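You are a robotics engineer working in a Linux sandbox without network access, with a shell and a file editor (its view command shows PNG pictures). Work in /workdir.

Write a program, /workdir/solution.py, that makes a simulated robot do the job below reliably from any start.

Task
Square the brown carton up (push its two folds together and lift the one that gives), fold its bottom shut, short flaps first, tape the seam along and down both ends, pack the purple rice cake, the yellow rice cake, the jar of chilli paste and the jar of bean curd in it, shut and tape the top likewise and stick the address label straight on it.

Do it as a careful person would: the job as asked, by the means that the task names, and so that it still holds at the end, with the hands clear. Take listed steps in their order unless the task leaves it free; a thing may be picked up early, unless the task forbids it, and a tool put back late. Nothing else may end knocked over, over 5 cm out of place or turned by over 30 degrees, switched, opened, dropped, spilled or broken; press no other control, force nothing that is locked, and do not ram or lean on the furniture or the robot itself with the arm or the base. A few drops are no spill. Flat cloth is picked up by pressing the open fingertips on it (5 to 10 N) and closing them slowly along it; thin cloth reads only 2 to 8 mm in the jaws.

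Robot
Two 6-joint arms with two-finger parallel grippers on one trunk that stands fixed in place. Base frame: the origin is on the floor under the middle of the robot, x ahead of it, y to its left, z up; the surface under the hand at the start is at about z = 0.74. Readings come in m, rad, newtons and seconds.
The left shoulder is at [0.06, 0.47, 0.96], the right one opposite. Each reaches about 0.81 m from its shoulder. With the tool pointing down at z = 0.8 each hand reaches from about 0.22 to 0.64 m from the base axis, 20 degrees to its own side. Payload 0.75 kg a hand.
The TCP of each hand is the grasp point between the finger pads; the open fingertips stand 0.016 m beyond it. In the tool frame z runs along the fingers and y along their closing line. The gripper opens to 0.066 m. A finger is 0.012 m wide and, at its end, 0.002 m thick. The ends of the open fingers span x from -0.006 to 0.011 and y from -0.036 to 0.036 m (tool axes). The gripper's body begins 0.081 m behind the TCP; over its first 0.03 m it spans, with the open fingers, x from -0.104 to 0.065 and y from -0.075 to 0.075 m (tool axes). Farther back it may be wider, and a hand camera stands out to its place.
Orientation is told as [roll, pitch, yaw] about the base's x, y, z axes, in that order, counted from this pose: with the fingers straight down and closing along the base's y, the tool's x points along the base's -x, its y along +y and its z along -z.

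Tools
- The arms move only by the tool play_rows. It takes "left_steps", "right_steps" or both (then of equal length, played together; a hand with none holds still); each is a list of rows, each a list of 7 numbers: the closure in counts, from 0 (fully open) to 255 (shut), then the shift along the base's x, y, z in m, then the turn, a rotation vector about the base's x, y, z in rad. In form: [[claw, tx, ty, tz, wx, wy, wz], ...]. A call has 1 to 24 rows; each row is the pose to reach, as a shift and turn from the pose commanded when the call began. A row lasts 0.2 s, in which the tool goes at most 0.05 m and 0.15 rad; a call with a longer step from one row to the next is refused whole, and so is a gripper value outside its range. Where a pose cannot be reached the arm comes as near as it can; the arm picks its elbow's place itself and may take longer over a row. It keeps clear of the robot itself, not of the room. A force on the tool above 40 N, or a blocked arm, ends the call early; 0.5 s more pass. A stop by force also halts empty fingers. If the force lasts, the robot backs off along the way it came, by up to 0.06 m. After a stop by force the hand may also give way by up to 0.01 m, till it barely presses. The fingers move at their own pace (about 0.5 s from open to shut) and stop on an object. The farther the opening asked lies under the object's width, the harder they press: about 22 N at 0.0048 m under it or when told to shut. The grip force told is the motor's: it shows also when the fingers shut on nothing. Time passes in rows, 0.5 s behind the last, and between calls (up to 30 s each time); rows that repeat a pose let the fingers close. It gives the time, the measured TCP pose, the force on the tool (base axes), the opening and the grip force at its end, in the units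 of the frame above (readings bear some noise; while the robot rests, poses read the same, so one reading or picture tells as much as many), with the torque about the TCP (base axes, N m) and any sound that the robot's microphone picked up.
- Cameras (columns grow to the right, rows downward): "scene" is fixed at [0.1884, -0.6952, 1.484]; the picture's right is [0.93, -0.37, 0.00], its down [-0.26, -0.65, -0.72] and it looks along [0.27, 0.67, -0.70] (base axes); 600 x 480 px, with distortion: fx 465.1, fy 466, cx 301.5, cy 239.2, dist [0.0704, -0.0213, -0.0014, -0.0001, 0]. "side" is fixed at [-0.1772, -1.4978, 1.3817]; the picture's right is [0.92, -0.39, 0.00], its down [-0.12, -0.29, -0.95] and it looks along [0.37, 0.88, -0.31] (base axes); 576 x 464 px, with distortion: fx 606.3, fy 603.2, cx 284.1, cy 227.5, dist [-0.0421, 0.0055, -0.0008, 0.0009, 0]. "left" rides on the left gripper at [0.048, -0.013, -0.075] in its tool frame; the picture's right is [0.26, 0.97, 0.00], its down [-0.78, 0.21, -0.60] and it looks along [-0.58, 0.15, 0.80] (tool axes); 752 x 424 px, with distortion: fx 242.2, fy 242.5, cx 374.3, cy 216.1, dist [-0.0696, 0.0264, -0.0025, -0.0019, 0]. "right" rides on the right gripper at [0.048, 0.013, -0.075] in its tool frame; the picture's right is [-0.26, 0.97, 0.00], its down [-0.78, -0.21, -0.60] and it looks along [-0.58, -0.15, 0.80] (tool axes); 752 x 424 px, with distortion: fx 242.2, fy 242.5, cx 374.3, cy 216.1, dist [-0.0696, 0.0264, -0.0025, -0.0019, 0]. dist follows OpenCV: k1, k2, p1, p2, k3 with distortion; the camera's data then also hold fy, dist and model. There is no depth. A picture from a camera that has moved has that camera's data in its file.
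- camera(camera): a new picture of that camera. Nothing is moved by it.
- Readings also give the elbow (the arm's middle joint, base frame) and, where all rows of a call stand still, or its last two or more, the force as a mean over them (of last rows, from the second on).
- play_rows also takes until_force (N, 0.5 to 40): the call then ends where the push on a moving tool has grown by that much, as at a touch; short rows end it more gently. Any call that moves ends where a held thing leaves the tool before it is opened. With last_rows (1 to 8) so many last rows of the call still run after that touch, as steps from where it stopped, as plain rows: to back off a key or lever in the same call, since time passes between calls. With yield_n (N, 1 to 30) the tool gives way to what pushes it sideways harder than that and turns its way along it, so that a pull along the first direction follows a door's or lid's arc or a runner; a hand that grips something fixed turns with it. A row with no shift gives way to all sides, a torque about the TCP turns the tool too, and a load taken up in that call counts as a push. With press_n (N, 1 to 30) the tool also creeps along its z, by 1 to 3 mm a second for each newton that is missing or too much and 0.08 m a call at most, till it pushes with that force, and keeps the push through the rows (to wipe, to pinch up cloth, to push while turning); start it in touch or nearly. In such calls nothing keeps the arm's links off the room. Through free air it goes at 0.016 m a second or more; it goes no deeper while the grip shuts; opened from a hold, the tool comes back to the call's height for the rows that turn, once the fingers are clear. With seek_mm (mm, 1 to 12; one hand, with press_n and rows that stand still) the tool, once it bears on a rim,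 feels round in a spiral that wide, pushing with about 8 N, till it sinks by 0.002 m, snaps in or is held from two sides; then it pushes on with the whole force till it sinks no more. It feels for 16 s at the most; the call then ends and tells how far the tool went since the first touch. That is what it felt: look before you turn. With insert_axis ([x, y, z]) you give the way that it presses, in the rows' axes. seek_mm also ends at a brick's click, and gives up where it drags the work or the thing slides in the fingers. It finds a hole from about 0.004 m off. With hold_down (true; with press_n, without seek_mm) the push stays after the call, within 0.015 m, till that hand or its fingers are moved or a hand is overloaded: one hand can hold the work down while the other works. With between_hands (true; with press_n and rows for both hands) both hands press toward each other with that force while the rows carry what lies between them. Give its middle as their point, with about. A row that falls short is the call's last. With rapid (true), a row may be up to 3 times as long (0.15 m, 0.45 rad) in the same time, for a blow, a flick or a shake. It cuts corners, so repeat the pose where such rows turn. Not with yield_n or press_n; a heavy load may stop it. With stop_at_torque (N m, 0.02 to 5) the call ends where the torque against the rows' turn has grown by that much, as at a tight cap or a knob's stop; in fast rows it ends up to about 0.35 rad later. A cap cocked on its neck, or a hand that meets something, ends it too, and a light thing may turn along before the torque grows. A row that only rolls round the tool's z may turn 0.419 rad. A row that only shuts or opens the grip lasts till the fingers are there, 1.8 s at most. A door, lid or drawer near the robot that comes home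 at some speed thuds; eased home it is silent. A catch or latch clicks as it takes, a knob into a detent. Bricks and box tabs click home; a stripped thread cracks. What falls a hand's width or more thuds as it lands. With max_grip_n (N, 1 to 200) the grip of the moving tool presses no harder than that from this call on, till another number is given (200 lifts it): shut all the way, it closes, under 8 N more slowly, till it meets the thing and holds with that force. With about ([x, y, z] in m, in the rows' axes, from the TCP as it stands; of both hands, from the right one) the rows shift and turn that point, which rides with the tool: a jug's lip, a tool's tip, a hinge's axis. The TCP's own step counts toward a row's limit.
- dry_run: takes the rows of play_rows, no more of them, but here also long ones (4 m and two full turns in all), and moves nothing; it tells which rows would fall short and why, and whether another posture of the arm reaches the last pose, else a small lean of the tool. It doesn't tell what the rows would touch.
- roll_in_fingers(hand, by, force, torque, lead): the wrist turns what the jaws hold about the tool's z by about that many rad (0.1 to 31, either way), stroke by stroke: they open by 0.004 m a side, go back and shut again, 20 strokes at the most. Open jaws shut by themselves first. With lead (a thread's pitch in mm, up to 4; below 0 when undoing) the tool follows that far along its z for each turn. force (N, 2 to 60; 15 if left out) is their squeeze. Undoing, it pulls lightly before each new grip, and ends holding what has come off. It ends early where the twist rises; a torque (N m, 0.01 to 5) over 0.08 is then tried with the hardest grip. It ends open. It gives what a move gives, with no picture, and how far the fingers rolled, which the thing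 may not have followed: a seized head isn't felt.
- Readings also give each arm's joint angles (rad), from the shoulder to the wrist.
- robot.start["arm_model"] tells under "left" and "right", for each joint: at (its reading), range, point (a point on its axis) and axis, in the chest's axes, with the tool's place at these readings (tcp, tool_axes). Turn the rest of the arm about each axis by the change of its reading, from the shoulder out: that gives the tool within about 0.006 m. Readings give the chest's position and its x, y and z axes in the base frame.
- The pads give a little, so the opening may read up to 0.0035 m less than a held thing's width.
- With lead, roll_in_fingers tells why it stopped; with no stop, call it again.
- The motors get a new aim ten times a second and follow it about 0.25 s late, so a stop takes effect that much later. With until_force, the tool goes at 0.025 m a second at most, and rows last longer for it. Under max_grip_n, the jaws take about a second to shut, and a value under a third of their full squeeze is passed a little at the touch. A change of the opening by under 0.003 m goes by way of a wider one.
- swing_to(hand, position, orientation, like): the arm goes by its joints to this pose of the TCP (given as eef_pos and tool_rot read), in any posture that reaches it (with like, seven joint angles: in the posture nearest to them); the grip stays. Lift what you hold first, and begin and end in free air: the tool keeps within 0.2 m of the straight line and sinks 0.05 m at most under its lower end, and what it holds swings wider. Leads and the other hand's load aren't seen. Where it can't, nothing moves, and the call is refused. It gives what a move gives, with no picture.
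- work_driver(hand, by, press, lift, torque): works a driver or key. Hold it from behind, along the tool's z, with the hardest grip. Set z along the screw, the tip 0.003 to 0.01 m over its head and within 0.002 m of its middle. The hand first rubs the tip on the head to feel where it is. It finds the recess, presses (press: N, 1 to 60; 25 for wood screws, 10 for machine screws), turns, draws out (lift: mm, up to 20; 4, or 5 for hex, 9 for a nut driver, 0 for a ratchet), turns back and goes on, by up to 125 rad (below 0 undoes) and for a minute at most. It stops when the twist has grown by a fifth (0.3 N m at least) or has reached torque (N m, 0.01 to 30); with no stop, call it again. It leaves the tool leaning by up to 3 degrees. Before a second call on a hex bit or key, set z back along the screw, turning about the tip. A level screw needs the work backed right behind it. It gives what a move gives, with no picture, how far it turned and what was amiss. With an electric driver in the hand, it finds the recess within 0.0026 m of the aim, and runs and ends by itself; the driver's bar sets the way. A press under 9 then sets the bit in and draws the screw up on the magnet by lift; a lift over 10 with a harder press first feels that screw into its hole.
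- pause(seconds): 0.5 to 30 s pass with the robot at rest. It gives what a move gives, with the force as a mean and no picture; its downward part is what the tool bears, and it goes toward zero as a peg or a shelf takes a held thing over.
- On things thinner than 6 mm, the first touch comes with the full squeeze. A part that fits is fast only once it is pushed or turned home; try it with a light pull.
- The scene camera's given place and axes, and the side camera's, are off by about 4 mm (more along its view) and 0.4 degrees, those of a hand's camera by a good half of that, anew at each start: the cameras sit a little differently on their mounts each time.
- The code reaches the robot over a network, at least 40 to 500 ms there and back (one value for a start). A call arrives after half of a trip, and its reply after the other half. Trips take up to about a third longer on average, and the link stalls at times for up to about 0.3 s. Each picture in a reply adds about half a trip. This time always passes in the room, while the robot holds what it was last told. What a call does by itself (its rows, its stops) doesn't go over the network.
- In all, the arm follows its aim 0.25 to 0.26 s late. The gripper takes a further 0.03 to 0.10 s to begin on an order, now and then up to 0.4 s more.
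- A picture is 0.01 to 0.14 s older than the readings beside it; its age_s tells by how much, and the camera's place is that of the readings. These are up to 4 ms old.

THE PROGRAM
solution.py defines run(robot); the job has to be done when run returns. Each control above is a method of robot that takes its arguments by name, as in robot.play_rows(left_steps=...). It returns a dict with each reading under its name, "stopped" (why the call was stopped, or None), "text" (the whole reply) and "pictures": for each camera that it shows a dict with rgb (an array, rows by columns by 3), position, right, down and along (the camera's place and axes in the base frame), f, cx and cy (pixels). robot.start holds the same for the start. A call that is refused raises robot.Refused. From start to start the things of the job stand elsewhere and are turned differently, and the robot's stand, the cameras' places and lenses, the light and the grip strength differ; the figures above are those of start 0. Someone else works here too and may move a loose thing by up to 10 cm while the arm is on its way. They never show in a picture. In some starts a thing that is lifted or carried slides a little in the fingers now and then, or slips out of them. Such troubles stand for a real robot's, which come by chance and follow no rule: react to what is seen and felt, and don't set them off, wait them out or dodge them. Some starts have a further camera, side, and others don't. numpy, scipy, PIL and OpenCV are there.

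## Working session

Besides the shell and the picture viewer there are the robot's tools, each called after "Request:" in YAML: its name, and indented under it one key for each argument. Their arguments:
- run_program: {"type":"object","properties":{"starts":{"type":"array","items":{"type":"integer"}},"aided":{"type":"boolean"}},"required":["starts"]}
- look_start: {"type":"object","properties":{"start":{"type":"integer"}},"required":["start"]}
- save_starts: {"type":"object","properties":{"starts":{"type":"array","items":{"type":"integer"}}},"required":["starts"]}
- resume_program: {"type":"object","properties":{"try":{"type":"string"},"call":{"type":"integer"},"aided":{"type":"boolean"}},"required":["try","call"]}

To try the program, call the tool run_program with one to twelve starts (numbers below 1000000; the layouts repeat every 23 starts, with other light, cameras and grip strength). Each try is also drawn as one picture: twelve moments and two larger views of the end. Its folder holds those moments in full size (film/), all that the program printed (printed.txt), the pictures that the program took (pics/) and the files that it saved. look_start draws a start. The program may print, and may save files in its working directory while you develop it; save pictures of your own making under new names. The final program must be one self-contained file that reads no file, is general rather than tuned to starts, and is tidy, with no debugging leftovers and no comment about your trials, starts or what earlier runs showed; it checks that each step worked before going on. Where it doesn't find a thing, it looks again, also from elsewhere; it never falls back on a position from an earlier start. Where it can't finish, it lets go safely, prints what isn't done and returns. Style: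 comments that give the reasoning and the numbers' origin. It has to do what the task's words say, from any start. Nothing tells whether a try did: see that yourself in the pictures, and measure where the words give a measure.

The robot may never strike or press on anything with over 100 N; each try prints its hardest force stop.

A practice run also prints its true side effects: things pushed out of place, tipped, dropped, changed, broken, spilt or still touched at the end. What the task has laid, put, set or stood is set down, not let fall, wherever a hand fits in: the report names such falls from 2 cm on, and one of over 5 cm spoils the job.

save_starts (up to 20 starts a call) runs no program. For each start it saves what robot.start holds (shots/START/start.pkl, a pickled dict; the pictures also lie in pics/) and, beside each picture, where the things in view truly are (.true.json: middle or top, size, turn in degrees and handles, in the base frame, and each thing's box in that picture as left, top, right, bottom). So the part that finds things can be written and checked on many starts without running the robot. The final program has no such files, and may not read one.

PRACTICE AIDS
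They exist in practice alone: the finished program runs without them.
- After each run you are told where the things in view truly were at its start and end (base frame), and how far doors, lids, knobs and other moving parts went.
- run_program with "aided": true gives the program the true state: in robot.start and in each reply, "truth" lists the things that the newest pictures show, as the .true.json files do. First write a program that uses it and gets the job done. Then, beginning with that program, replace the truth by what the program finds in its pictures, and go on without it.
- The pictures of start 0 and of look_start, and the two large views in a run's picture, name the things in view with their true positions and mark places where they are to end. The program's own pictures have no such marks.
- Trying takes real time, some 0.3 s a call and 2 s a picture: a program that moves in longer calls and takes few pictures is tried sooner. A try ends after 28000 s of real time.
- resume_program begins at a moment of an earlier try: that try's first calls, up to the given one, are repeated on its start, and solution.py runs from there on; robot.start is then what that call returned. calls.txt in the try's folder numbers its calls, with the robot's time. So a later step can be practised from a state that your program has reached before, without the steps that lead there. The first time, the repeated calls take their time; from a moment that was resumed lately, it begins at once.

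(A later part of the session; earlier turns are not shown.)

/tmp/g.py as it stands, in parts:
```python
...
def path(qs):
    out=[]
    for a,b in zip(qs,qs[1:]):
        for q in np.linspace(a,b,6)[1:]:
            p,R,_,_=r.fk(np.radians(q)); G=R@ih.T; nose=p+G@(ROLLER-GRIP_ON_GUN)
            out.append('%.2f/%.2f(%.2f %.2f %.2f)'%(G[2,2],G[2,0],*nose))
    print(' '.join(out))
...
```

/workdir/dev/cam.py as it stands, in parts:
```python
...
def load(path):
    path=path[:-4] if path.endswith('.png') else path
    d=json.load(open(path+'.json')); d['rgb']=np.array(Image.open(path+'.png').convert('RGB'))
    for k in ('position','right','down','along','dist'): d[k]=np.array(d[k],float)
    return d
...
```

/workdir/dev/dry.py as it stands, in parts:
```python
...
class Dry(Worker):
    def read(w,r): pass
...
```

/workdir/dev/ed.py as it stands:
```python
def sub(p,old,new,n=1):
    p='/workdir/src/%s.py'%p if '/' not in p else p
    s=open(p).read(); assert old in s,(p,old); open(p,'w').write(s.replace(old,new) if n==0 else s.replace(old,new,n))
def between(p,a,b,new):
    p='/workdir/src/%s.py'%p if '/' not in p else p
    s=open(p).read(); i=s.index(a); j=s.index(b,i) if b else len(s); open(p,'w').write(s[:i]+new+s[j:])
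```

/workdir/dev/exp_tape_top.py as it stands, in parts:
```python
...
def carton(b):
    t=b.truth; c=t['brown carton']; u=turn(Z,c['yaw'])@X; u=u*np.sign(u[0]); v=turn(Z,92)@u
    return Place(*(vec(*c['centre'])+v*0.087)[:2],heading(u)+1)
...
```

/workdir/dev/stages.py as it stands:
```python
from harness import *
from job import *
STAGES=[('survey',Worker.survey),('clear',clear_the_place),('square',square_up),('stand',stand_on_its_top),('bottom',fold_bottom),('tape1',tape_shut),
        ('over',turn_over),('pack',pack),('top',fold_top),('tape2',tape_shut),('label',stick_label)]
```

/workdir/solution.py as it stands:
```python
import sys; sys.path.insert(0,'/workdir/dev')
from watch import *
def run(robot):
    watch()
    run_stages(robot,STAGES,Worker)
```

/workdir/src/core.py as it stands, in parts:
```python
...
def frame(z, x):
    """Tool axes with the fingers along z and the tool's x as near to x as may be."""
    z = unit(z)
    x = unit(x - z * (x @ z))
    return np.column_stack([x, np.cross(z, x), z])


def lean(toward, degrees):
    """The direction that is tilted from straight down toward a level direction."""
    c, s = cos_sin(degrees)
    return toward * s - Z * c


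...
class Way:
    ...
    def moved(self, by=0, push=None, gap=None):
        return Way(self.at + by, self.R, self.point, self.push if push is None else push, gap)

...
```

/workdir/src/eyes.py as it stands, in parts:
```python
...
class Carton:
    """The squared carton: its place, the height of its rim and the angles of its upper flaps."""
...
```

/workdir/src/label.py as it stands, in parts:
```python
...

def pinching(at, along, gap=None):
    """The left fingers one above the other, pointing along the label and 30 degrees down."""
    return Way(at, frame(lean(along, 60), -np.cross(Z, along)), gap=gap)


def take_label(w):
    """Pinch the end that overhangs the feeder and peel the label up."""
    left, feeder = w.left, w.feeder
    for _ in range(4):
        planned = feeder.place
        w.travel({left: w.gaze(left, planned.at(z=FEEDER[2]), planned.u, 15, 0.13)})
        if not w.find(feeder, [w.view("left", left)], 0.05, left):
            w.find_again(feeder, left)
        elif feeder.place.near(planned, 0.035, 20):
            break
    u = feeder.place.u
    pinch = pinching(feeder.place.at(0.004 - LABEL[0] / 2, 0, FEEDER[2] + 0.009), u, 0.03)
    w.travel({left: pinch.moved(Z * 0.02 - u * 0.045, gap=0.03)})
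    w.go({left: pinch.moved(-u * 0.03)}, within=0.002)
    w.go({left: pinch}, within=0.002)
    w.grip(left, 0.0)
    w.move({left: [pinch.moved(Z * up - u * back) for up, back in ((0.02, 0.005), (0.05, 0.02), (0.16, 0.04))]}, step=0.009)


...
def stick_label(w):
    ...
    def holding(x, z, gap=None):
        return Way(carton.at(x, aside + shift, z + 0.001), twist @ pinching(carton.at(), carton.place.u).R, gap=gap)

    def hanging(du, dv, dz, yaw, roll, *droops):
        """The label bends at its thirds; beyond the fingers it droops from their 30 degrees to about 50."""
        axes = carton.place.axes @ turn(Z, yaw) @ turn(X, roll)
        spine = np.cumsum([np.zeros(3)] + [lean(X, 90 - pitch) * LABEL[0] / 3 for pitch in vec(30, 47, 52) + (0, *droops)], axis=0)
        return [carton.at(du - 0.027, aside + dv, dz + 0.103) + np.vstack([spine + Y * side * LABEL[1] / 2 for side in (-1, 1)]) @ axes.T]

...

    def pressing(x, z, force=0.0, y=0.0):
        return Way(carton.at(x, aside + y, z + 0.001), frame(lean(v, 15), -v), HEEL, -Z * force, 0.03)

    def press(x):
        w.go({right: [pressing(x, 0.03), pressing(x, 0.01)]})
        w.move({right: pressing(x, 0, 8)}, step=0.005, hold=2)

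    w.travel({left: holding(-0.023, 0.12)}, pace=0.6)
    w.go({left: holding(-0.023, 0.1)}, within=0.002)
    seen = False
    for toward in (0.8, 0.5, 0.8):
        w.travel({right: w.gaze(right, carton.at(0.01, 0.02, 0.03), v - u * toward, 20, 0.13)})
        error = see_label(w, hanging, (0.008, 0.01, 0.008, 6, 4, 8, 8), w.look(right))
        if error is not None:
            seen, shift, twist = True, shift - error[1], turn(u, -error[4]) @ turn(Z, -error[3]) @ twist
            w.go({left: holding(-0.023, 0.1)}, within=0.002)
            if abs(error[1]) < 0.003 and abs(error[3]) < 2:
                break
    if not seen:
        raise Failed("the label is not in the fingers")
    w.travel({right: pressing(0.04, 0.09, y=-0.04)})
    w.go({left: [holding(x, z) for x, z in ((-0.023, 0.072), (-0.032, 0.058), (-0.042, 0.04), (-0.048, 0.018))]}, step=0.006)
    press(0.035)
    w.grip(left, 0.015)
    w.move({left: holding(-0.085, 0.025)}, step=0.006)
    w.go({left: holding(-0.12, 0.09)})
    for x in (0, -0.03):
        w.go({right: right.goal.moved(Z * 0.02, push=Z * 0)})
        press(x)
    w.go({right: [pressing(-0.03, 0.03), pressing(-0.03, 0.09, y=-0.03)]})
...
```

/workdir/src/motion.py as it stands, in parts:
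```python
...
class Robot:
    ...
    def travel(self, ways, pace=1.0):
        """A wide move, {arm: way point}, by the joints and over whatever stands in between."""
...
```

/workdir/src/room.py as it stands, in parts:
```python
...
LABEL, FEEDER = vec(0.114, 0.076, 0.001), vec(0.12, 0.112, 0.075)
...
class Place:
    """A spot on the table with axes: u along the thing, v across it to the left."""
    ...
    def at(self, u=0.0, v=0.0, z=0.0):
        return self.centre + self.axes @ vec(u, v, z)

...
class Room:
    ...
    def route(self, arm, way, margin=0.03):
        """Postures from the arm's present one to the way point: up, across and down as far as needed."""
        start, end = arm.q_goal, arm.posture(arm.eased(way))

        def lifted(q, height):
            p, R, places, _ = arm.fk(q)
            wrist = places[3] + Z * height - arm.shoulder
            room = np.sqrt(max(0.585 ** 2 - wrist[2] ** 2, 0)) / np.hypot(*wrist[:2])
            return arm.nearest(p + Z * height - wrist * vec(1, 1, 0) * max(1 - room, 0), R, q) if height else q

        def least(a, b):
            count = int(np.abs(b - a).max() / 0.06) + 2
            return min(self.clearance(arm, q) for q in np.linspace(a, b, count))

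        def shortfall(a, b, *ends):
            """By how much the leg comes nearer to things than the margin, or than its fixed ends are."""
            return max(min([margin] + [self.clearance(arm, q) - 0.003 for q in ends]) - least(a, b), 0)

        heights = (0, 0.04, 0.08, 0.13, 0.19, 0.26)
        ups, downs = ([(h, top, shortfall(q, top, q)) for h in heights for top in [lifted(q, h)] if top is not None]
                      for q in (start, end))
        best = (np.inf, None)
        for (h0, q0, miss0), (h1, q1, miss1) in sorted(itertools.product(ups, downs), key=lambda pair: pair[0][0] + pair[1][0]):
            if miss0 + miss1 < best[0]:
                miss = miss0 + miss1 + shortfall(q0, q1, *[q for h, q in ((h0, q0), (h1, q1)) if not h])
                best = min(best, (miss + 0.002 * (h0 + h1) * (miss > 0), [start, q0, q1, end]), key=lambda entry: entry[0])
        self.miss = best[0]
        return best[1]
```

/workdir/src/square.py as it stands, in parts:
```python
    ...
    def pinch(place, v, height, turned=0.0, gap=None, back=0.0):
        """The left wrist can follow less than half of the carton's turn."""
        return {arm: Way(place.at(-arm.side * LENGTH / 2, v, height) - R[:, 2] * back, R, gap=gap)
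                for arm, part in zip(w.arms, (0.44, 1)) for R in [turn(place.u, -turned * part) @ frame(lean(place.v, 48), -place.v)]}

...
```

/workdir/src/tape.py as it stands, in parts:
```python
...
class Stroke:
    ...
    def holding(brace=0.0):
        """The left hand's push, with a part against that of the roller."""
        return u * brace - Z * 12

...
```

```bash
cd /workdir; cat > /tmp/t.py <<'E'
import sys,pickle; sys.path[:0]=['/workdir/dev','/workdir/src']
from job import *
np.set_printoptions(precision=2,suppress=True,linewidth=200)
st=pickle.load(open('shots/0/start.pkl','rb')); a=Arm('left',st)
for P in [(0.4,-0.025,-32),(0.39,-0.075,-37),(0.39,-0.075,-45),(0.4,-0.025,-40),(0.4,-0.025,-24),(0.41,-0.04,-40)]:
    c=Carton(Place(*P),UPRIGHT); print(P)
    for x,z in ((-0.023,0.12),(-0.023,0.072),(-0.048,0.018),(-0.085,0.025),(-0.12,0.09)):
        w=Way(c.at(x,0.04,z),pinching(c.at(),c.place.u).R)
        import core; lo,hi=core.JOINT_LOW.copy(),core.JOINT_HIGH.copy()
        print('  ',x,z,[np.degrees(q).round() for q in a.ik(w.p,w.R,-1)])
for P in [(0.436,0.154,0),(0.5,0.4,20),(0.5,0.4,-20),(0.55,0.3,30),(0.45,0.3,-30)]:
    f=Place(*P); w=pinching(f.at(-0.053,0,0.084),f.u); print(P,[np.degrees(q).round() for q in a.ik(w.p,w.R,-1)])
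for s in range(23):
    P=pickle.load(open('dev/layout_%d.pkl'%s,'rb')); f=Place(*P['label feeder']); w=pinching(f.at(-0.053,0,0.084),f.u); print(s,f.values,P['tape gun'],[np.degrees(q).round() for q in a.ik(w.p,w.R,-1)])
E
python3 /tmp/t.py
```

```text
(0.4, -0.025, -32)
   -0.023 0.12 [array([  61.,   18.,  103.,  -84.,   25., -171.]), array([ 61.,  18., 103.,  96., -25.,   9.])]
   -0.023 0.072 [array([  61.,   23.,  105., -100.,   26., -153.]), array([ 61.,  23., 105.,  80., -26.,  27.])]
   -0.048 0.018 [array([  63.,   27.,  112., -118.,   30., -132.]), array([ 63.,  27., 112.,  62., -30.,  48.])]
   -0.085 0.025 [array([  66.,   22.,  120., -117.,   33., -129.]), array([ 66.,  22., 120.,  63., -33.,  51.])]
   -0.12 0.09 [array([  70.,    9.,  124., -100.,   33., -147.]), array([ 70.,   9., 124.,  80., -33.,  33.])]
(0.39, -0.075, -37)
   -0.023 0.12 [array([ 63.,  24.,  94., -77.,  23., 179.]), array([ 63.,  24.,  94., 103., -23.,  -1.])]
   -0.023 0.072 [array([  63.,   28.,   96.,  -94.,   23., -162.]), array([ 63.,  28.,  96.,  86., -23.,  18.])]
   -0.048 0.018 [array([  65.,   31.,  104., -115.,   27., -138.]), array([ 65.,  31., 104.,  65., -27.,  42.])]
   -0.085 0.025 [array([  68.,   26.,  112., -117.,   29., -134.]), array([ 68.,  26., 112.,  63., -29.,  46.])]
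   -0.12 0.09 [array([  70.,   14.,  117., -100.,   29., -150.]), array([ 70.,  14., 117.,  80., -29.,  30.])]
(0.39, -0.075, -45)
   -0.023 0.12 [array([ 60.,  23.,  95., -76.,  13., 173.]), array([ 60.,  23.,  95., 104., -13.,  -7.])]
   -0.023 0.072 [array([  60.,   28.,   97., -108.,   13., -154.]), array([ 60.,  28.,  97.,  72., -13.,  26.])]
   -0.048 0.018 [array([  61.,   31.,  105., -137.,   20., -123.]), array([ 61.,  31., 105.,  43., -20.,  57.])]
   -0.085 0.025 [array([  62.,   25.,  114., -139.,   23., -120.]), array([ 62.,  25., 114.,  41., -23.,  60.])]
   -0.12 0.09 [array([  64.,   12.,  120., -120.,   19., -139.]), array([ 64.,  12., 120.,  60., -19.,  41.])]
(0.4, -0.025, -40)
   -0.023 0.12 [array([  58.,   17.,  104.,  -90.,   15., -171.]), array([ 58.,  17., 104.,  90., -15.,   9.])]
   -0.023 0.072 [array([  58.,   22.,  107., -117.,   17., -143.]), array([ 58.,  22., 107.,  63., -17.,  37.])]
   -0.048 0.018 [array([  59.,   26.,  114., -138.,   25., -119.]), array([ 59.,  26., 114.,  42., -25.,  61.])]
   -0.085 0.025 [array([  61.,   21.,  122., -139.,   28., -117.]), array([ 61.,  21., 122.,  41., -28.,  63.])]
   -0.12 0.09 [array([  63.,    6.,  127., -119.,   23., -137.]), array([ 63.,   6., 127.,  61., -23.,  43.])]
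(0.4, -0.025, -24)
   -0.023 0.12 [array([  65.,   20.,  100.,  -79.,   35., -170.]), array([ 65.,  20., 100., 101., -35.,  10.])]
   -0.023 0.072 [array([  65.,   25.,  103.,  -90.,   35., -157.]), array([ 65.,  25., 103.,  90., -35.,  23.])]
   -0.048 0.018 [array([  67.,   29.,  109., -102.,   37., -140.]), array([ 67.,  29., 109.,  78., -37.,  40.])]
   -0.085 0.025 [array([  71.,   25.,  115., -101.,   40., -137.]), array([ 71.,  25., 115.,  79., -40.,  43.])]
   -0.12 0.09 [array([  75.,   13.,  118.,  -88.,   43., -151.]), array([ 75.,  13., 118.,  92., -43.,  29.])]
(0.41, -0.04, -40)
   -0.023 0.12 [array([  57.,   20.,  100.,  -84.,   15., -178.]), array([ 57.,  20., 100.,  96., -15.,   2.])]
   -0.023 0.072 [array([  57.,   25.,  102., -111.,   16., -149.]), array([ 57.,  25., 102.,  69., -16.,  31.])]
   -0.048 0.018 [array([  59.,   28.,  110., -135.,   23., -123.]), array([ 59.,  28., 110.,  45., -23.,  57.])]
   -0.085 0.025 [array([  60.,   23.,  118., -136.,   26., -120.]), array([ 60.,  23., 118.,  44., -26.,  60.])]
   -0.12 0.09 [array([  63.,    9.,  123., -117.,   22., -139.]), array([ 63.,   9., 123.,  63., -22.,  41.])]
(0.436, 0.154, 0) [array([  65.,   31.,  120.,  -96.,   52., -124.]), array([ 65.,  31., 120.,  84., -52.,  56.])]
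(0.5, 0.4, 20) [array([  33.,   24.,  138., -116.,   50., -109.]), array([ 33.,  24., 138.,  64., -50.,  71.])]
(0.5, 0.4, -20) [array([ -2.,  21., 147., 155.,  49., -84.]), array([ -2.,  21., 147., -25., -49.,  96.])]
(0.55, 0.3, 30) [array([  44.,   37.,  106.,  -83.,   57., -133.]), array([ 44.,  37., 106.,  97., -57.,  47.])]
(0.45, 0.3, -30) [array([ 16.,  20., 152., 165.,  52., -88.]), array([ 16.,  20., 152., -15., -52.,  92.])]
0 [ 0.62  0.25 22.  ] [ 0.45 -0.47  8.18] [array([  42.,   44.,   91.,  -84.,   51., -145.]), array([ 42.,  44.,  91.,  96., -51.,  35.])]
1 [0.52 0.28 0.  ] [ 0.43 -0.43 11.16] [array([  39.,   26.,  133., -129.,   45., -109.]), array([ 39.,  26., 133.,  51., -45.,  71.])]
2 [ 0.41  0.15 17.  ] [ 0.47 -0.49 -4.  ] [array([  71.,   38.,  105.,  -72.,   65., -132.]), array([ 71.,  38., 105., 108., -65.,  48.])]
3 [0.56 0.28 0.  ] [ 0.47 -0.43  9.9 ] [array([  34.,   30.,  124., -131.,   40., -113.]), array([ 34.,  30., 124.,  49., -40.,  67.])]
4 [0.47 0.33 0.  ] [ 0.43 -0.41 26.19] [array([  38.,   22.,  145., -136.,   50., -101.]), array([ 38.,  22., 145.,  44., -50.,  79.])]
5 [  0.62   0.28 -14.  ] [ 0.57 -0.5  24.21] [array([  21.,   33.,  116., -167.,   29.,  -98.]), array([ 21.,  33., 116.,  13., -29.,  82.])]
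6 [  0.57   0.27 -15.  ] [ 0.52 -0.5   4.34] [array([  25.,   29.,  126., -165.,   35.,  -98.]), array([ 25.,  29., 126.,  15., -35.,  82.])]
7 [  0.45   0.28 -29.  ] [ 0.45 -0.51 28.14] [array([ 21.,  21., 150., 171.,  51., -88.]), array([ 21.,  21., 150.,  -9., -51.,  92.])]
8 [0.53 0.27 5.  ] [ 0.47 -0.51 24.51] [array([  42.,   29.,  125., -117.,   45., -117.]), array([ 42.,  29., 125.,  63., -45.,  63.])]
9 [0.47 0.29 5.  ] [ 0.43 -0.47  4.87] [array([  46.,   24.,  138., -118.,   50., -108.]), array([ 46.,  24., 138.,  62., -50.,  72.])]
10 [ 0.51  0.25 24.  ] [ 0.44 -0.48 20.57] [array([  52.,   36.,  109.,  -82.,   58., -131.]), array([ 52.,  36., 109.,  98., -58.,  49.])]
11 [0.52 0.34 6.  ] [ 0.49 -0.35  1.43] [array([  33.,   25.,  135., -131.,   46., -107.]), array([ 33.,  25., 135.,  49., -46.,  73.])]
12 [ 0.55  0.22 -3.  ] [ 0.47 -0.5  18.38] [array([  42.,   31.,  119., -122.,   40., -119.]), array([ 42.,  31., 119.,  58., -40.,  61.])]
13 [0.54 0.32 9.  ] [ 0.44 -0.4  23.77] [array([  36.,   28.,  128., -120.,   45., -114.]), array([ 36.,  28., 128.,  60., -45.,  66.])]
14 [ 0.56  0.17 26.  ] [ 0.52 -0.51  1.36] [array([  53.,   48.,   81.,  -72.,   64., -148.]), array([ 53.,  48.,  81., 108., -64.,  32.])]
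15 [0.56 0.22 1.  ] [ 0.48 -0.44 -7.02] [array([  42.,   33.,  115., -114.,   41., -124.]), array([ 42.,  33., 115.,  66., -41.,  56.])]
16 [0.52 0.28 0.  ] [ 0.42 -0.43  9.95] [array([  39.,   26.,  133., -129.,   45., -109.]), array([ 39.,  26., 133.,  51., -45.,  71.])]
17 [ 0.57  0.29 13.  ] [ 0.42 -0.39  4.95] [array([  39.,   33.,  115., -105.,   45., -126.]), array([ 39.,  33., 115.,  75., -45.,  54.])]
18 [ 0.6   0.24 17.  ] [ 0.47 -0.5  31.8 ] [array([  42.,   40.,   99.,  -91.,   48., -139.]), array([ 42.,  40.,  99.,  89., -48.,  41.])]
19 [0.57 0.28 0.  ] [ 0.43 -0.46  9.15] [array([  34.,   30.,  123., -131.,   39., -113.]), array([ 34.,  30., 123.,  49., -39.,  67.])]
20 [ 0.48  0.34 -6.  ] [ 0.51 -0.4  18.76] [array([  29.,   21.,  147., -154.,   49.,  -96.]), array([ 29.,  21., 147.,  26., -49.,  84.])]
21 [  0.55   0.27 -26.  ] [ 0.48 -0.48 31.16] [array([ 20.,  27., 131., 171.,  38., -86.]), array([ 20.,  27., 131.,  -9., -38.,  94.])]
22 [ 0.52  0.23 -1.  ] [ 0.44 -0.49 20.31] [array([  45.,   29.,  124., -119.,   43., -117.]), array([ 45.,  29., 124.,  61., -43.,  63.])]
```

```bash
cd /workdir; python3 - <<'E'
import sys; sys.path.insert(0,'dev')
from ed import *
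sub('label','''def pinching(at, along, gap=None):
    """The left fingers one above the other, pointing along the label and 30 degrees down."""
    return Way(at, frame(lean(along, 60), -np.cross(Z, along)), gap=gap)''','''def pinching(along, pitch=30):
    """The left fingers one above the other, pointing along the label and so many degrees down."""
    return frame(lean(along, 90 - pitch), -np.cross(Z, along))''')
sub('label','pinch = pinching(feeder.place.at(0.004 - LABEL[0] / 2, 0, FEEDER[2] + 0.009), u, 0.03)','pinch = Way(feeder.place.at(0.004 - LABEL[0] / 2, 0, FEEDER[2] + 0.009), pinching(u), gap=0.03)')
sub('label','''        return Way(carton.at(x, aside + shift, z + 0.001), twist @ pinching(carton.at(), carton.place.u).R, gap=gap)''','''        """Higher up the hand is flatter, which keeps its last joint within range."""
        return Way(carton.at(x, aside + shift, z + 0.001), twist @ pinching(carton.place.u, np.interp(z, [0.04, 0.09], [30, 21])), gap=gap)''')
sub('label','from their 30 degrees to about 50','from their 21 degrees to about 46')
sub('label','vec(30, 47, 52)','vec(21, 40, 46)')
sub('label','dz + 0.103','dz + 0.0925')
sub('label','w.travel({left: holding(-0.023, 0.12)}, pace=0.6)','w.travel({left: holding(-0.023, 0.11)}, pace=0.6)')
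sub('label','holding(-0.023, 0.1)','holding(-0.023, 0.09)',0)
sub('label','((-0.023, 0.072), (-0.032, 0.058)','((-0.025, 0.069), (-0.033, 0.056)')
E
cat > dev/build.py <<'E'
#!/usr/bin/env python3
"""concatenate src/ into one file"""
import re,sys
order='core sight room motion eyes goods square fold pack tape label job'.split()
head=open('/workdir/src/header.txt').read()
body=[]
for n in order:
    s=open('/workdir/src/%s.py'%n).read()
    s=re.sub(r'^from (%s) import \*\n'%'|'.join(order),'',s,flags=re.M)
    s=re.sub(r'^.*# dev\n','',s,flags=re.M)
    body.append(s.strip('\n'))
out=head+'\n\n\n'.join(body)+'\n'
open(sys.argv[1] if len(sys.argv)>1 else '/workdir/solution.py','w').write(out)
print(len(out.split('\n')),'lines')
E
chmod +x dev/build.py
cat > src/header.txt <<'E'
"""Square a carton up, fold and tape its bottom, pack it, fold and tape its top and label it.

The arms are soft and their readings are off by some millimetres and degrees, so every contact is
made with a known push, and things are measured again by the hand that is about to touch them."""

E
sed -i 's/^        self.miss = best\[0\]$/        self.miss = best[0]  # dev/' src/room.py
cp solution.py dev/stub.py; dev/build.py /tmp/final.py; python3 -m pyflakes /tmp/final.py 2>&1 | head; JOLT=1 python3 dev/dry.py 2 12 2 12
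```

```text
1989 lines
python3.13: No module named pyflakes
2 t=742 flat -0.17 pack -0.075 | part_the_layers/l/feeder -5 square_up/l/feeder -5 take_label/l/slab -25
12 t=768 flat -0.18 pack -0.025 | stand_on_its_top/l/slab -20
2 t=740 flat -0.17 pack -0.075 | part_the_layers/l/feeder -5 square_up/l/feeder -5 take_label/l/slab -25
12 t=763 flat -0.18 pack -0.025 | stand_on_its_top/r/slab -20
```

```bash
cd /workdir; python3 - <<'E'
import sys; sys.path.insert(0,'dev')
from ed import *
sub('label','''    w.travel({left: pinch.moved(Z * 0.02 - u * 0.045, gap=0.03)})
    w.go({left: pinch.moved(-u * 0.03)}, within=0.002)''','''    w.travel({left: pinch.moved(Z * 0.06 - u * 0.03, gap=0.03)})
    w.go({left: pinch.moved(-u * 0.026)}, within=0.002)''')
E
JOLT=1 python3 dev/dry.py 2 7 21 ; cat solution.py
```

```text
2 t=741 flat -0.17 pack -0.075 | part_the_layers/l/feeder -5 square_up/l/feeder -5 stand_on_its_top/l/slab -10 take_label/l/slab -21
7 t=790 flat -0.13 pack -0.025 |
21 t=742 flat -0.13 pack -0.025 | stand_on_its_top/l/slab -10
import sys; sys.path.insert(0,'/workdir/dev')
from watch import *
def run(robot):
    watch()
    run_stages(robot,STAGES,Worker)
```

Request:
run_program:
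  starts: [0,2,3,5,7,9,11,12,14,16]
  aided: true

```text
start 0: the program ran to its end; ended at 647 s after 371 calls; force stops 0; side effects: none; picture: runs/073_start0/film.png
truly, at the start (base frame, m): brown carton middle [0.426, -0.101, 0.742], turned -90.0 degrees; purple rice cake middle [0.363, 0.127, 0.758], turned -103.0 degrees; brown carton inside top [0.376, -0.101, 0.828], turned -90.0 degrees; yellow rice cake middle [0.367, 0.222, 0.758], turned -82.0 degrees; jar of chilli paste middle [0.335, 0.339, 0.769], turned -65.0 degrees; jar of bean curd middle [0.529, 0.121, 0.769], turned 94.0 degrees; address label middle [0.617, 0.247, 0.815], turned -68.0 degrees; brown carton left bottom flap middle [0.331, -0.066, 0.749], turned to 0.0 degrees (shut 90.0, open 0.0); brown carton front bottom flap middle [0.327, -0.101, 0.742], turned to 0.0 degrees (shut 90.0, open 0.0); label feeder middle [0.641, 0.257, 0.777], turned -68.0 degrees; brown carton left wall middle [0.426, -0.066, 0.749], turned to 2.0 degrees (shut 90.0, open 0.0); brown carton back bottom flap middle [0.327, -0.271, 0.752], turned to 0.0 degrees (shut 90.0, open 0.0); brown carton right bottom flap middle [0.331, -0.306, 0.745], turned to -0.0 degrees (shut 90.0, open 0.0); brown carton back wall middle [0.426, -0.271, 0.752], turned to 178.0 degrees (shut 90.0, open 0.0); brown carton left top flap middle [0.521, -0.065, 0.749], turned to 0.0 degrees (shut 90.0, open 0.0); brown carton front top flap middle [0.525, -0.101, 0.742], turned to 0.0 degrees (shut 90.0, open 0.0)
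truly, at the end (base frame, m): brown carton middle [0.342, -0.152, 0.881], turned -33.0 degrees; purple rice cake middle [0.442, 0.358, 0.758], turned -151.0 degrees; brown carton inside top [0.39, -0.079, 0.931], turned -33.0 degrees; yellow rice cake middle [0.367, 0.222, 0.758], turned -82.0 degrees; jar of chilli paste middle [0.335, 0.339, 0.769], turned -65.0 degrees; jar of bean curd middle [0.538, 0.38, 0.769], turned 89.0 degrees; address label middle [0.617, 0.247, 0.815], turned -68.0 degrees; brown carton right bottom flap middle [0.459, -0.123, 0.931], turned to 93.3 degrees (shut 90.0, open 0.0); brown carton left bottom flap middle [0.326, -0.039, 0.931], turned to 92.9 degrees (shut 90.0, open 0.0); brown carton right wall middle [0.495, -0.148, 0.881], turned to 87.9 degrees (shut 90.0, open 0.0); brown carton front bottom flap middle [0.366, -0.116, 0.937], turned to 90.3 degrees (shut 90.0, open 0.0); brown carton left wall middle [0.291, -0.014, 0.881], turned to 87.9 degrees (shut 90.0, open 0.0); brown carton back bottom flap middle [0.419, -0.046, 0.937], turned to 90.4 degrees (shut 90.0, open 0.0); brown carton back wall middle [0.443, -0.01, 0.881], turned to 92.1 degrees (shut 90.0, open 0.0); brown carton right top flap middle [0.494, -0.148, 0.787], turned to 0.0 degrees (shut 90.0, open 0.0); brown carton left top flap middle [0.291, -0.014, 0.787], turned to 0.0 degrees (shut 90.0, open 0.0)
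truly, parts that move: brown carton left bottom flap turns from 90 (shut) to 0 (open) degrees: 0 at the start, -1.6 to 154.7 on the way, 92.9 at the end; brown carton front bottom flap turns from 90 (shut) to 0 (open) degrees: 0 at the start, 0 to 90.4 on the way, 90.3 at the end; brown carton left wall turns from 90 (shut) to 0 (open) degrees: 2 at the start, 2 to 135 on the way, 87.9 at the end; brown carton back bottom flap turns from 90 (shut) to 0 (open) degrees: 0 at the start, 0 to 90.4 on the way, 90.4 at the end; brown carton right bottom flap turns from 90 (shut) to 0 (open) degrees: -0 at the start, -1.3 to 154.6 on the way, 93.3 at the end; brown carton back wall turns from 90 (shut) to 0 (open) degrees: 178 at the start, 45 to 178 on the way, 92.1 at the end; brown carton left top flap turns from 90 (shut) to 0 (open) degrees: 0 at the start, 0 to 0 on the way, 0 at the end; brown carton front top flap turns from 90 (shut) to 0 (open) degrees: 0 at the start, -0.8 to 4.1 on the way, 0.8 at the end
survey@7 clear@28 square@73 stand@89 bottom@118  348 bare ['110,2', '-122,-46', '122,-12', '122,-30']
 348 (tape_shut:224) the tape leaves a part of the seam bare
 348 FAILED in tape1  tape:224
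 499 bare ['-122,-46']
 499 (tape_shut:224) the tape leaves a part of the seam bare
 499 FAILED in tape1  tape:224
 645 bare ['-122,-46']
 645 (tape_shut:224) the tape leaves a part of the seam bare
 645 FAILED in tape1  tape:224

start 2: the program ran to its end; ended at 711 s after 389 calls; force stops 0; side effects: none; picture: runs/073_start2/film.png
truly, at the start (base frame, m): brown carton middle [0.395, -0.072, 0.742], turned -88.0 degrees; purple rice cake middle [0.24, 0.118, 0.758], turned -81.0 degrees; brown carton inside top [0.346, -0.074, 0.828], turned -88.0 degrees; yellow rice cake middle [0.298, 0.314, 0.758], turned -73.0 degrees; jar of chilli paste middle [0.257, 0.216, 0.769], turned 61.0 degrees; jar of bean curd middle [0.562, 0.224, 0.769], turned -27.0 degrees; address label middle [0.411, 0.146, 0.815], turned -73.0 degrees; red tape gun middle [0.474, -0.486, 0.769], turned -4.0 degrees; label feeder middle [0.436, 0.154, 0.777], turned -73.0 degrees; brown carton right wall middle [0.401, -0.277, 0.745], turned to 2.0 degrees (shut 90.0, open 0.0); brown carton right bottom flap middle [0.307, -0.28, 0.745], turned to -0.0 degrees (shut 90.0, open 0.0); brown carton back wall middle [0.4, -0.242, 0.752], turned to 178.0 degrees (shut 90.0, open 0.0); brown carton right top flap middle [0.496, -0.274, 0.745], turned to -0.0 degrees (shut 90.0, open 0.0); brown carton back bottom flap middle [0.302, -0.245, 0.752], turned to 0.0 degrees (shut 90.0, open 0.0); brown carton back top flap middle [0.499, -0.239, 0.752], turned to 0.0 degrees (shut 90.0, open 0.0)
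truly, at the end (base frame, m): brown carton middle [0.337, -0.19, 0.881], turned -21.0 degrees; purple rice cake middle [0.414, 0.418, 0.758], turned -88.0 degrees; brown carton inside top [0.369, -0.109, 0.931], turned -21.0 degrees; yellow rice cake middle [0.418, 0.322, 0.758], turned -87.0 degrees; jar of chilli paste middle [0.257, 0.216, 0.769], turned 61.0 degrees; jar of bean curd middle [0.562, 0.224, 0.769], turned -27.0 degrees; address label middle [0.395, 0.165, 0.815], turned -85.0 degrees; brown carton right bottom flap middle [0.446, -0.137, 0.929], turned to 95.0 degrees (shut 90.0, open 0.0); brown carton front bottom flap middle [0.353, -0.149, 0.937], turned to 90.1 degrees (shut 90.0, open 0.0); brown carton left bottom flap middle [0.298, -0.083, 0.933], turned to 90.2 degrees (shut 90.0, open 0.0); brown carton right wall middle [0.485, -0.154, 0.881], turned to 87.7 degrees (shut 90.0, open 0.0); brown carton left wall middle [0.259, -0.066, 0.881], turned to 87.7 degrees (shut 90.0, open 0.0); brown carton back bottom flap middle [0.391, -0.071, 0.937], turned to 90.3 degrees (shut 90.0, open 0.0); brown carton back wall middle [0.407, -0.03, 0.881], turned to 92.3 degrees (shut 90.0, open 0.0); brown carton right top flap middle [0.485, -0.154, 0.787], turned to 0.0 degrees (shut 90.0, open 0.0); brown carton left top flap middle [0.259, -0.066, 0.787], turned to 0.0 degrees (shut 90.0, open 0.0)
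truly, parts that move: brown carton right wall turns from 90 (shut) to 0 (open) degrees: 2 at the start, 2 to 135 on the way, 87.7 at the end; brown carton right bottom flap turns from 90 (shut) to 0 (open) degrees: -0 at the start, -1.4 to 158 on the way, 95 at the end; brown carton back wall turns from 90 (shut) to 0 (open) degrees: 178 at the start, 45 to 178 on the way, 92.3 at the end; brown carton right top flap turns from 90 (shut) to 0 (open) degrees: -0 at the start, -0 to 0.1 on the way, 0 at the end; brown carton back bottom flap turns from 90 (shut) to 0 (open) degrees: 0 at the start, 0 to 90.6 on the way, 90.3 at the end; brown carton back top flap turns from 90 (shut) to 0 (open) degrees: 0 at the start, -1.9 to 5.9 on the way, 1.5 at the end; brown carton front bottom flap turns from 90 (shut) to 0 (open) degrees: 0 at the start, -5.4 to 90.3 on the way, 90.1 at the end; brown carton left bottom flap turns from 90 (shut) to 0 (open) degrees: 0 at the start, -2.5 to 150.3 on the way, 90.2 at the end
survey@7 clear@27  114 (overbend:96) a hand finds nothing to bear on
 114 FAILED in square  square:146 square:122 square:96
square@130 stand@146 bottom@189  341 find tape gun [  0.47  -0.53 -14.36] err -12,-8,-1 102/0.86
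 378 ! take_gun:56 stopped in row 8 (right hand): the held thing left the tool; the commanded pose is now the measured one
 378 (take_gun:56) the right hand lost what it held
 378 FAILED in tape1  tape:220 tape:56
 545 bare ['-110,2', '-90,2', '-70,2', '-50,2', '-10,2', '30,2', '50,2', '70,2', '90,2', '110,2', '-122,-30', '-122,-46', '122,-12', '122,-30', '122,-46']
 545 (tape_shut:224) the tape leaves a part of the seam bare
 545 FAILED in tape1  tape:224
 707 bare ['-122,-30', '-122,-46', '122,-12']
 707 (tape_shut:224) the tape leaves a part of the seam bare
 707 FAILED in tape1  tape:224

start 3: the program ran to its end; ended at 1028 s after 554 calls; force stops 0; side effects: jar of bean curd was let fall 2 cm into its place; picture: runs/073_start3/film.png
truly, at the start (base frame, m): brown carton middle [0.46, -0.015, 0.742], turned -90.0 degrees; purple rice cake middle [0.385, 0.185, 0.758], turned -87.0 degrees; brown carton inside top [0.41, -0.015, 0.828], turned -90.0 degrees; yellow rice cake middle [0.373, 0.288, 0.758], turned 73.0 degrees; jar of chilli paste middle [0.515, 0.172, 0.769], turned -90.0 degrees; jar of bean curd middle [0.663, 0.153, 0.769], turned -59.0 degrees; address label middle [0.565, 0.285, 0.815], turned -90.0 degrees; brown carton front bottom flap middle [0.361, -0.015, 0.742], turned to 0.0 degrees (shut 90.0, open 0.0); brown carton left bottom flap middle [0.365, 0.02, 0.749], turned to 0.0 degrees (shut 90.0, open 0.0); brown carton back bottom flap middle [0.361, -0.185, 0.752], turned to 0.0 degrees (shut 90.0, open 0.0); label feeder middle [0.591, 0.285, 0.777], turned -90.0 degrees; brown carton right bottom flap middle [0.365, -0.22, 0.745], turned to -0.0 degrees (shut 90.0, open 0.0); brown carton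 left wall middle [0.46, 0.02, 0.749], turned to 2.0 degrees (shut 90.0, open 0.0); brown carton back wall middle [0.46, -0.185, 0.752], turned to 178.0 degrees (shut 90.0, open 0.0); brown carton right wall middle [0.46, -0.22, 0.745], turned to 2.0 degrees (shut 90.0, open 0.0); brown carton front top flap middle [0.559, -0.015, 0.742], turned to 0.0 degrees (shut 90.0, open 0.0)
truly, at the end (base frame, m): brown carton middle [0.352, -0.106, 0.797], turned 152.0 degrees; purple rice cake middle [0.339, -0.049, 0.765], turned -122.0 degrees; brown carton inside top [0.393, -0.029, 0.748], turned 152.0 degrees; yellow rice cake middle [0.386, 0.018, 0.764], turned 62.0 degrees; jar of chilli paste middle [0.45, -0.106, 0.776], turned -104.0 degrees; jar of bean curd middle [0.478, -0.037, 0.776], turned -44.0 degrees; address label middle [0.423, 0.003, 0.855], turned -116.0 degrees; red tape gun middle [0.483, -0.433, 0.769], turned 10.0 degrees; brown carton front top flap middle [0.373, -0.068, 0.853], turned to 90.2 degrees (shut 90.0, open 0.0); brown carton left top flap middle [0.462, -0.066, 0.849], turned to 90.0 degrees (shut 90.0, open 0.0); label feeder middle [0.591, 0.285, 0.777], turned -90.0 degrees
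truly, parts that move: brown carton front bottom flap turns from 90 (shut) to 0 (open) degrees: 0 at the start, -1.2 to 90.5 on the way, 90 at the end; brown carton left bottom flap turns from 90 (shut) to 0 (open) degrees: 0 at the start, -7 to 158.5 on the way, 89.7 at the end; brown carton back bottom flap turns from 90 (shut) to 0 (open) degrees: 0 at the start, 0 to 90.4 on the way, 90 at the end; brown carton right bottom flap turns from 90 (shut) to 0 (open) degrees: -0 at the start, -6.9 to 151.5 on the way, 89.7 at the end; brown carton left wall turns from 90 (shut) to 0 (open) degrees: 2 at the start, 2 to 135 on the way, 89.4 at the end; brown carton back wall turns from 90 (shut) to 0 (open) degrees: 178 at the start, 45 to 178 on the way, 90.6 at the end; brown carton right wall turns from 90 (shut) to 0 (open) degrees: 2 at the start, 2 to 135 on the way, 89.4 at the end; brown carton front top flap turns from 90 (shut) to 0 (open) degrees: 0 at the start, -55.8 to 90.3 on the way, 90.2 at the end
survey@7 clear@38 square@83 stand@97 bottom@126  248 find tape gun [ 0.47 -0.42 13.79] err 0,20,4 103/0.80
 251 find tape gun [ 0.47 -0.41 13.92] err 0,23,4 102/0.82
 256 find tape gun [ 0.47 -0.41 13.86] err 0,22,4 131/0.95
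tape1@211 over@237 pack@305 top@332  659 find tape gun [ 0.48 -0.41 14.08] err -1,23,4 110/0.83
 663 find tape gun [ 0.48 -0.41 13.84] err 0,22,4 132/0.95
 794 bare ['-122,-12', '-122,-30', '-122,-46']
 794 (tape_shut:224) the tape leaves a part of the seam bare
 794 FAILED in tape2  tape:224
 814 find tape gun [ 0.48 -0.41 13.88] err 0,23,4 113/0.84
 819 find tape gun [ 0.48 -0.41 13.98] err 0,22,4 133/0.95
tape2@509  984 label ('7,3,5', array([ -7.,   3., -10.,  -6.])) true ('28,40,68', 85, 35)
 988 label ('10,2,4', array([-1.,  0., -9., -9.])) true ('32,44,67', -88, 35)
1023 label ('12,2', array([2.])) true ('12,45,0', -88, 0)
label@554

start 5: the program ran to its end; ended at 343 s after 220 calls; force stops 0; side effects: none; picture: runs/073_start5/film.png
truly, at the start (base frame, m): brown carton middle [0.484, -0.044, 0.742], turned -91.0 degrees; purple rice cake middle [0.392, 0.159, 0.758], turned -83.0 degrees; brown carton inside top [0.434, -0.043, 0.828], turned -91.0 degrees; yellow rice cake middle [0.404, 0.274, 0.758], turned 85.0 degrees; jar of chilli paste middle [0.506, 0.132, 0.769], turned 2.0 degrees; jar of bean curd middle [0.672, 0.121, 0.769], turned 78.0 degrees; address label middle [0.621, 0.283, 0.815], turned -104.0 degrees; brown carton front bottom flap middle [0.385, -0.042, 0.742], turned to 0.0 degrees (shut 90.0, open 0.0); brown carton left bottom flap middle [0.389, -0.007, 0.749], turned to 0.0 degrees (shut 90.0, open 0.0); brown carton back bottom flap middle [0.381, -0.212, 0.752], turned to 0.0 degrees (shut 90.0, open 0.0); brown carton right bottom flap middle [0.384, -0.247, 0.745], turned to -0.0 degrees (shut 90.0, open 0.0); brown carton left wall middle [0.484, -0.009, 0.749], turned to 2.0 degrees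 (shut 90.0, open 0.0); brown carton back wall middle [0.48, -0.214, 0.752], turned to 178.0 degrees (shut 90.0, open 0.0); brown carton right wall middle [0.479, -0.249, 0.745], turned to 2.0 degrees (shut 90.0, open 0.0); label feeder middle [0.646, 0.276, 0.777], turned -104.0 degrees; brown carton left top flap middle [0.579, -0.011, 0.749], turned to 0.0 degrees (shut 90.0, open 0.0)
truly, at the end (base frame, m): brown carton middle [0.439, -0.068, 0.742], turned -86.0 degrees; purple rice cake middle [0.463, 0.359, 0.758], turned -123.0 degrees; brown carton inside top [0.389, -0.072, 0.828], turned -86.0 degrees; yellow rice cake middle [0.404, 0.274, 0.758], turned 85.0 degrees; jar of chilli paste middle [0.506, 0.135, 0.769], turned 3.0 degrees; jar of bean curd middle [0.489, 0.455, 0.769], turned 62.0 degrees; address label middle [0.621, 0.283, 0.815], turned -104.0 degrees; brown carton back wall middle [0.448, -0.22, 0.823], turned to 153.1 degrees (shut 90.0, open 0.0); brown carton back bottom flap middle [0.349, -0.226, 0.823], turned to 0.0 degrees (shut 90.0, open 0.0); brown carton back top flap middle [0.547, -0.213, 0.823], turned to 0.0 degrees (shut 90.0, open 0.0); brown carton right wall middle [0.451, -0.265, 0.781], turned to 26.9 degrees (shut 90.0, open 0.0); brown carton left wall middle [0.436, -0.023, 0.784], turned to 26.9 degrees (shut 90.0, open 0.0); brown carton right bottom flap middle [0.356, -0.271, 0.781], turned to 0.1 degrees (shut 90.0, open 0.0); brown carton right top flap middle [0.546, -0.259, 0.78], turned to 0.0 degrees (shut 90.0, open 0.0); brown carton front bottom flap middle [0.34, -0.075, 0.742], turned to 0.1 degrees (shut 90.0, open 0.0); brown carton front top flap middle [0.537, -0.062, 0.742], turned to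 0.1 degrees (shut 90.0, open 0.0)
truly, parts that move: brown carton front bottom flap turns from 90 (shut) to 0 (open) degrees: 0 at the start, 0 to 0.2 on the way, 0.1 at the end; brown carton left bottom flap turns from 90 (shut) to 0 (open) degrees: 0 at the start, 0 to 0 on the way, 0 at the end; brown carton back bottom flap turns from 90 (shut) to 0 (open) degrees: 0 at the start, 0 to 0 on the way, 0 at the end; brown carton right bottom flap turns from 90 (shut) to 0 (open) degrees: -0 at the start, -0 to 0.1 on the way, 0.1 at the end; brown carton left wall turns from 90 (shut) to 0 (open) degrees: 2 at the start, 2 to 91.7 on the way, 26.9 at the end; brown carton back wall turns from 90 (shut) to 0 (open) degrees: 178 at the start, 88.3 to 178 on the way, 153.1 at the end; brown carton right wall turns from 90 (shut) to 0 (open) degrees: 2 at the start, 2 to 91.6 on the way, 26.9 at the end; brown carton left top flap turns from 90 (shut) to 0 (open) degrees: 0 at the start, 0 to 0 on the way, 0 at the end
survey@7   40 find jar of bean curd [0.66 0.14 1.08] err -11,15,0 67/1.00
clear@29  123 (overbend:96) a hand finds nothing to bear on
 123 FAILED in square  square:146 square:122 square:96
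 135 find flat carton NOT FOUND [  0.442  -0.101 -89.   ]
 139 find flat carton NOT FOUND [  0.442  -0.101 -89.   ]
 142 find flat carton NOT FOUND [  0.442  -0.101 -89.   ]
 170 (part_the_layers:81) the carton's layers did not part
 202 find flat carton [  0.45  -0.12 -88.49] err -5,13,1 354/0.84
 246 (overbend:96) a hand finds nothing to bear on
 246 FAILED in square  square:146 square:122 square:96
 259 find flat carton [  0.47  -0.1  -80.88] err 30,51,6 223/0.55
 277 find flat carton [  0.41  -0.16 -96.26] err -2,12,1 258/0.84
 297 find flat carton [  0.45  -0.13 -87.93] err -3,14,1 359/0.83
 341 (overbend:96) a hand finds nothing to bear on
 341 FAILED in square  square:146 square:122 square:96

start 7: the program ran to its end; ended at 914 s after 488 calls; force stops 0; side effects: none; picture: runs/073_start7/film.png
truly, at the start (base frame, m): brown carton middle [0.352, -0.092, 0.742], turned -92.0 degrees; purple rice cake middle [0.267, 0.124, 0.758], turned -99.0 degrees; brown carton inside top [0.303, -0.09, 0.828], turned -92.0 degrees; yellow rice cake middle [0.291, 0.342, 0.758], turned 54.0 degrees; jar of chilli paste middle [0.501, 0.131, 0.769], turned 159.0 degrees; jar of bean curd middle [0.57, 0.014, 0.769], turned -18.0 degrees; address label middle [0.454, 0.284, 0.815], turned -119.0 degrees; brown carton left wall middle [0.353, -0.057, 0.749], turned to 2.0 degrees (shut 90.0, open 0.0); brown carton left bottom flap middle [0.258, -0.054, 0.749], turned to 0.0 degrees (shut 90.0, open 0.0); brown carton front bottom flap middle [0.253, -0.089, 0.742], turned to 0.0 degrees (shut 90.0, open 0.0); brown carton left top flap middle [0.448, -0.059, 0.749], turned to 0.0 degrees (shut 90.0, open 0.0); brown carton front top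 flap middle [0.451, -0.094, 0.742], turned to 0.0 degrees (shut 90.0, open 0.0); brown carton back wall middle [0.348, -0.262, 0.752], turned to 178.0 degrees (shut 90.0, open 0.0); brown carton back bottom flap middle [0.249, -0.259, 0.752], turned to 0.0 degrees (shut 90.0, open 0.0); brown carton back top flap middle [0.447, -0.264, 0.752], turned to 0.0 degrees (shut 90.0, open 0.0); brown carton right wall middle [0.347, -0.297, 0.745], turned to 2.0 degrees (shut 90.0, open 0.0)
truly, at the end (base frame, m): brown carton middle [0.346, -0.079, 0.797], turned 147.0 degrees; purple rice cake middle [0.337, -0.021, 0.765], turned 55.0 degrees; brown carton inside top [0.393, -0.006, 0.748], turned 147.0 degrees; yellow rice cake middle [0.396, 0.041, 0.764], turned 61.0 degrees; jar of chilli paste middle [0.437, -0.087, 0.776], turned 109.0 degrees; jar of bean curd middle [0.48, -0.019, 0.776], turned 145.0 degrees; address label middle [0.434, 0.03, 0.855], turned -122.0 degrees; red tape gun middle [0.466, -0.501, 0.769], turned 29.0 degrees; label feeder middle [0.476, 0.271, 0.777], turned -119.0 degrees; brown carton front top flap middle [0.369, -0.043, 0.853], turned to 90.1 degrees (shut 90.0, open 0.0); brown carton right top flap middle [0.326, 0.037, 0.849], turned to 89.9 degrees (shut 90.0, open 0.0); brown carton right wall middle [0.289, 0.06, 0.797], turned to 89.4 degrees (shut 90.0, open 0.0); brown carton back top flap middle [0.415, 0.032, 0.853], turned to 90.2 degrees (shut 90.0, open 0.0)
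truly, parts that move: brown carton left wall turns from 90 (shut) to 0 (open) degrees: 2 at the start, 2 to 97.3 on the way, 89.4 at the end; brown carton left bottom flap turns from 90 (shut) to 0 (open) degrees: 0 at the start, 0 to 157.6 on the way, 89.7 at the end; brown carton front bottom flap turns from 90 (shut) to 0 (open) degrees: 0 at the start, -1.3 to 90.4 on the way, 90 at the end; brown carton left top flap turns from 90 (shut) to 0 (open) degrees: 0 at the start, 0 to 96.8 on the way, 89.9 at the end; brown carton front top flap turns from 90 (shut) to 0 (open) degrees: 0 at the start, -51.6 to 90.3 on the way, 90.1 at the end; brown carton back wall turns from 90 (shut) to 0 (open) degrees: 178 at the start, 45 to 178 on the way, 90.6 at the end; brown carton back bottom flap turns from 90 (shut) to 0 (open) degrees: 0 at the start, -0.2 to 90.4 on the way, 90 at the end; brown carton back top flap turns from 90 (shut) to 0 (open) degrees: 0 at the start, -51.4 to 90.3 on the way, 90.2 at the end
survey@7 clear@53 square@98 stand@114 bottom@158  292 find tape gun [ 0.47 -0.49 29.29] err 13,9,1 133/0.88
tape1@240 over@254 pack@330 top@358  695 find tape gun [ 0.48 -0.49 31.01] err 13,6,1 118/0.84
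tape2@441  872 label ('9,7,4', array([  2.,  -2.,  -5., -11.])) true ('31,55,62', -87, 35)
 875 label ('12,0,6', array([ -0.,  -1.,  -6., -10.])) true ('33,50,62', -88, 35)
 909 label ('15,12', array([1.])) true ('14,54,0', -89, 0)
label@488

start 9: the program ran to its end; ended at 1060 s after 527 calls; force stops 0; side effects: none; picture: runs/073_start9/film.png
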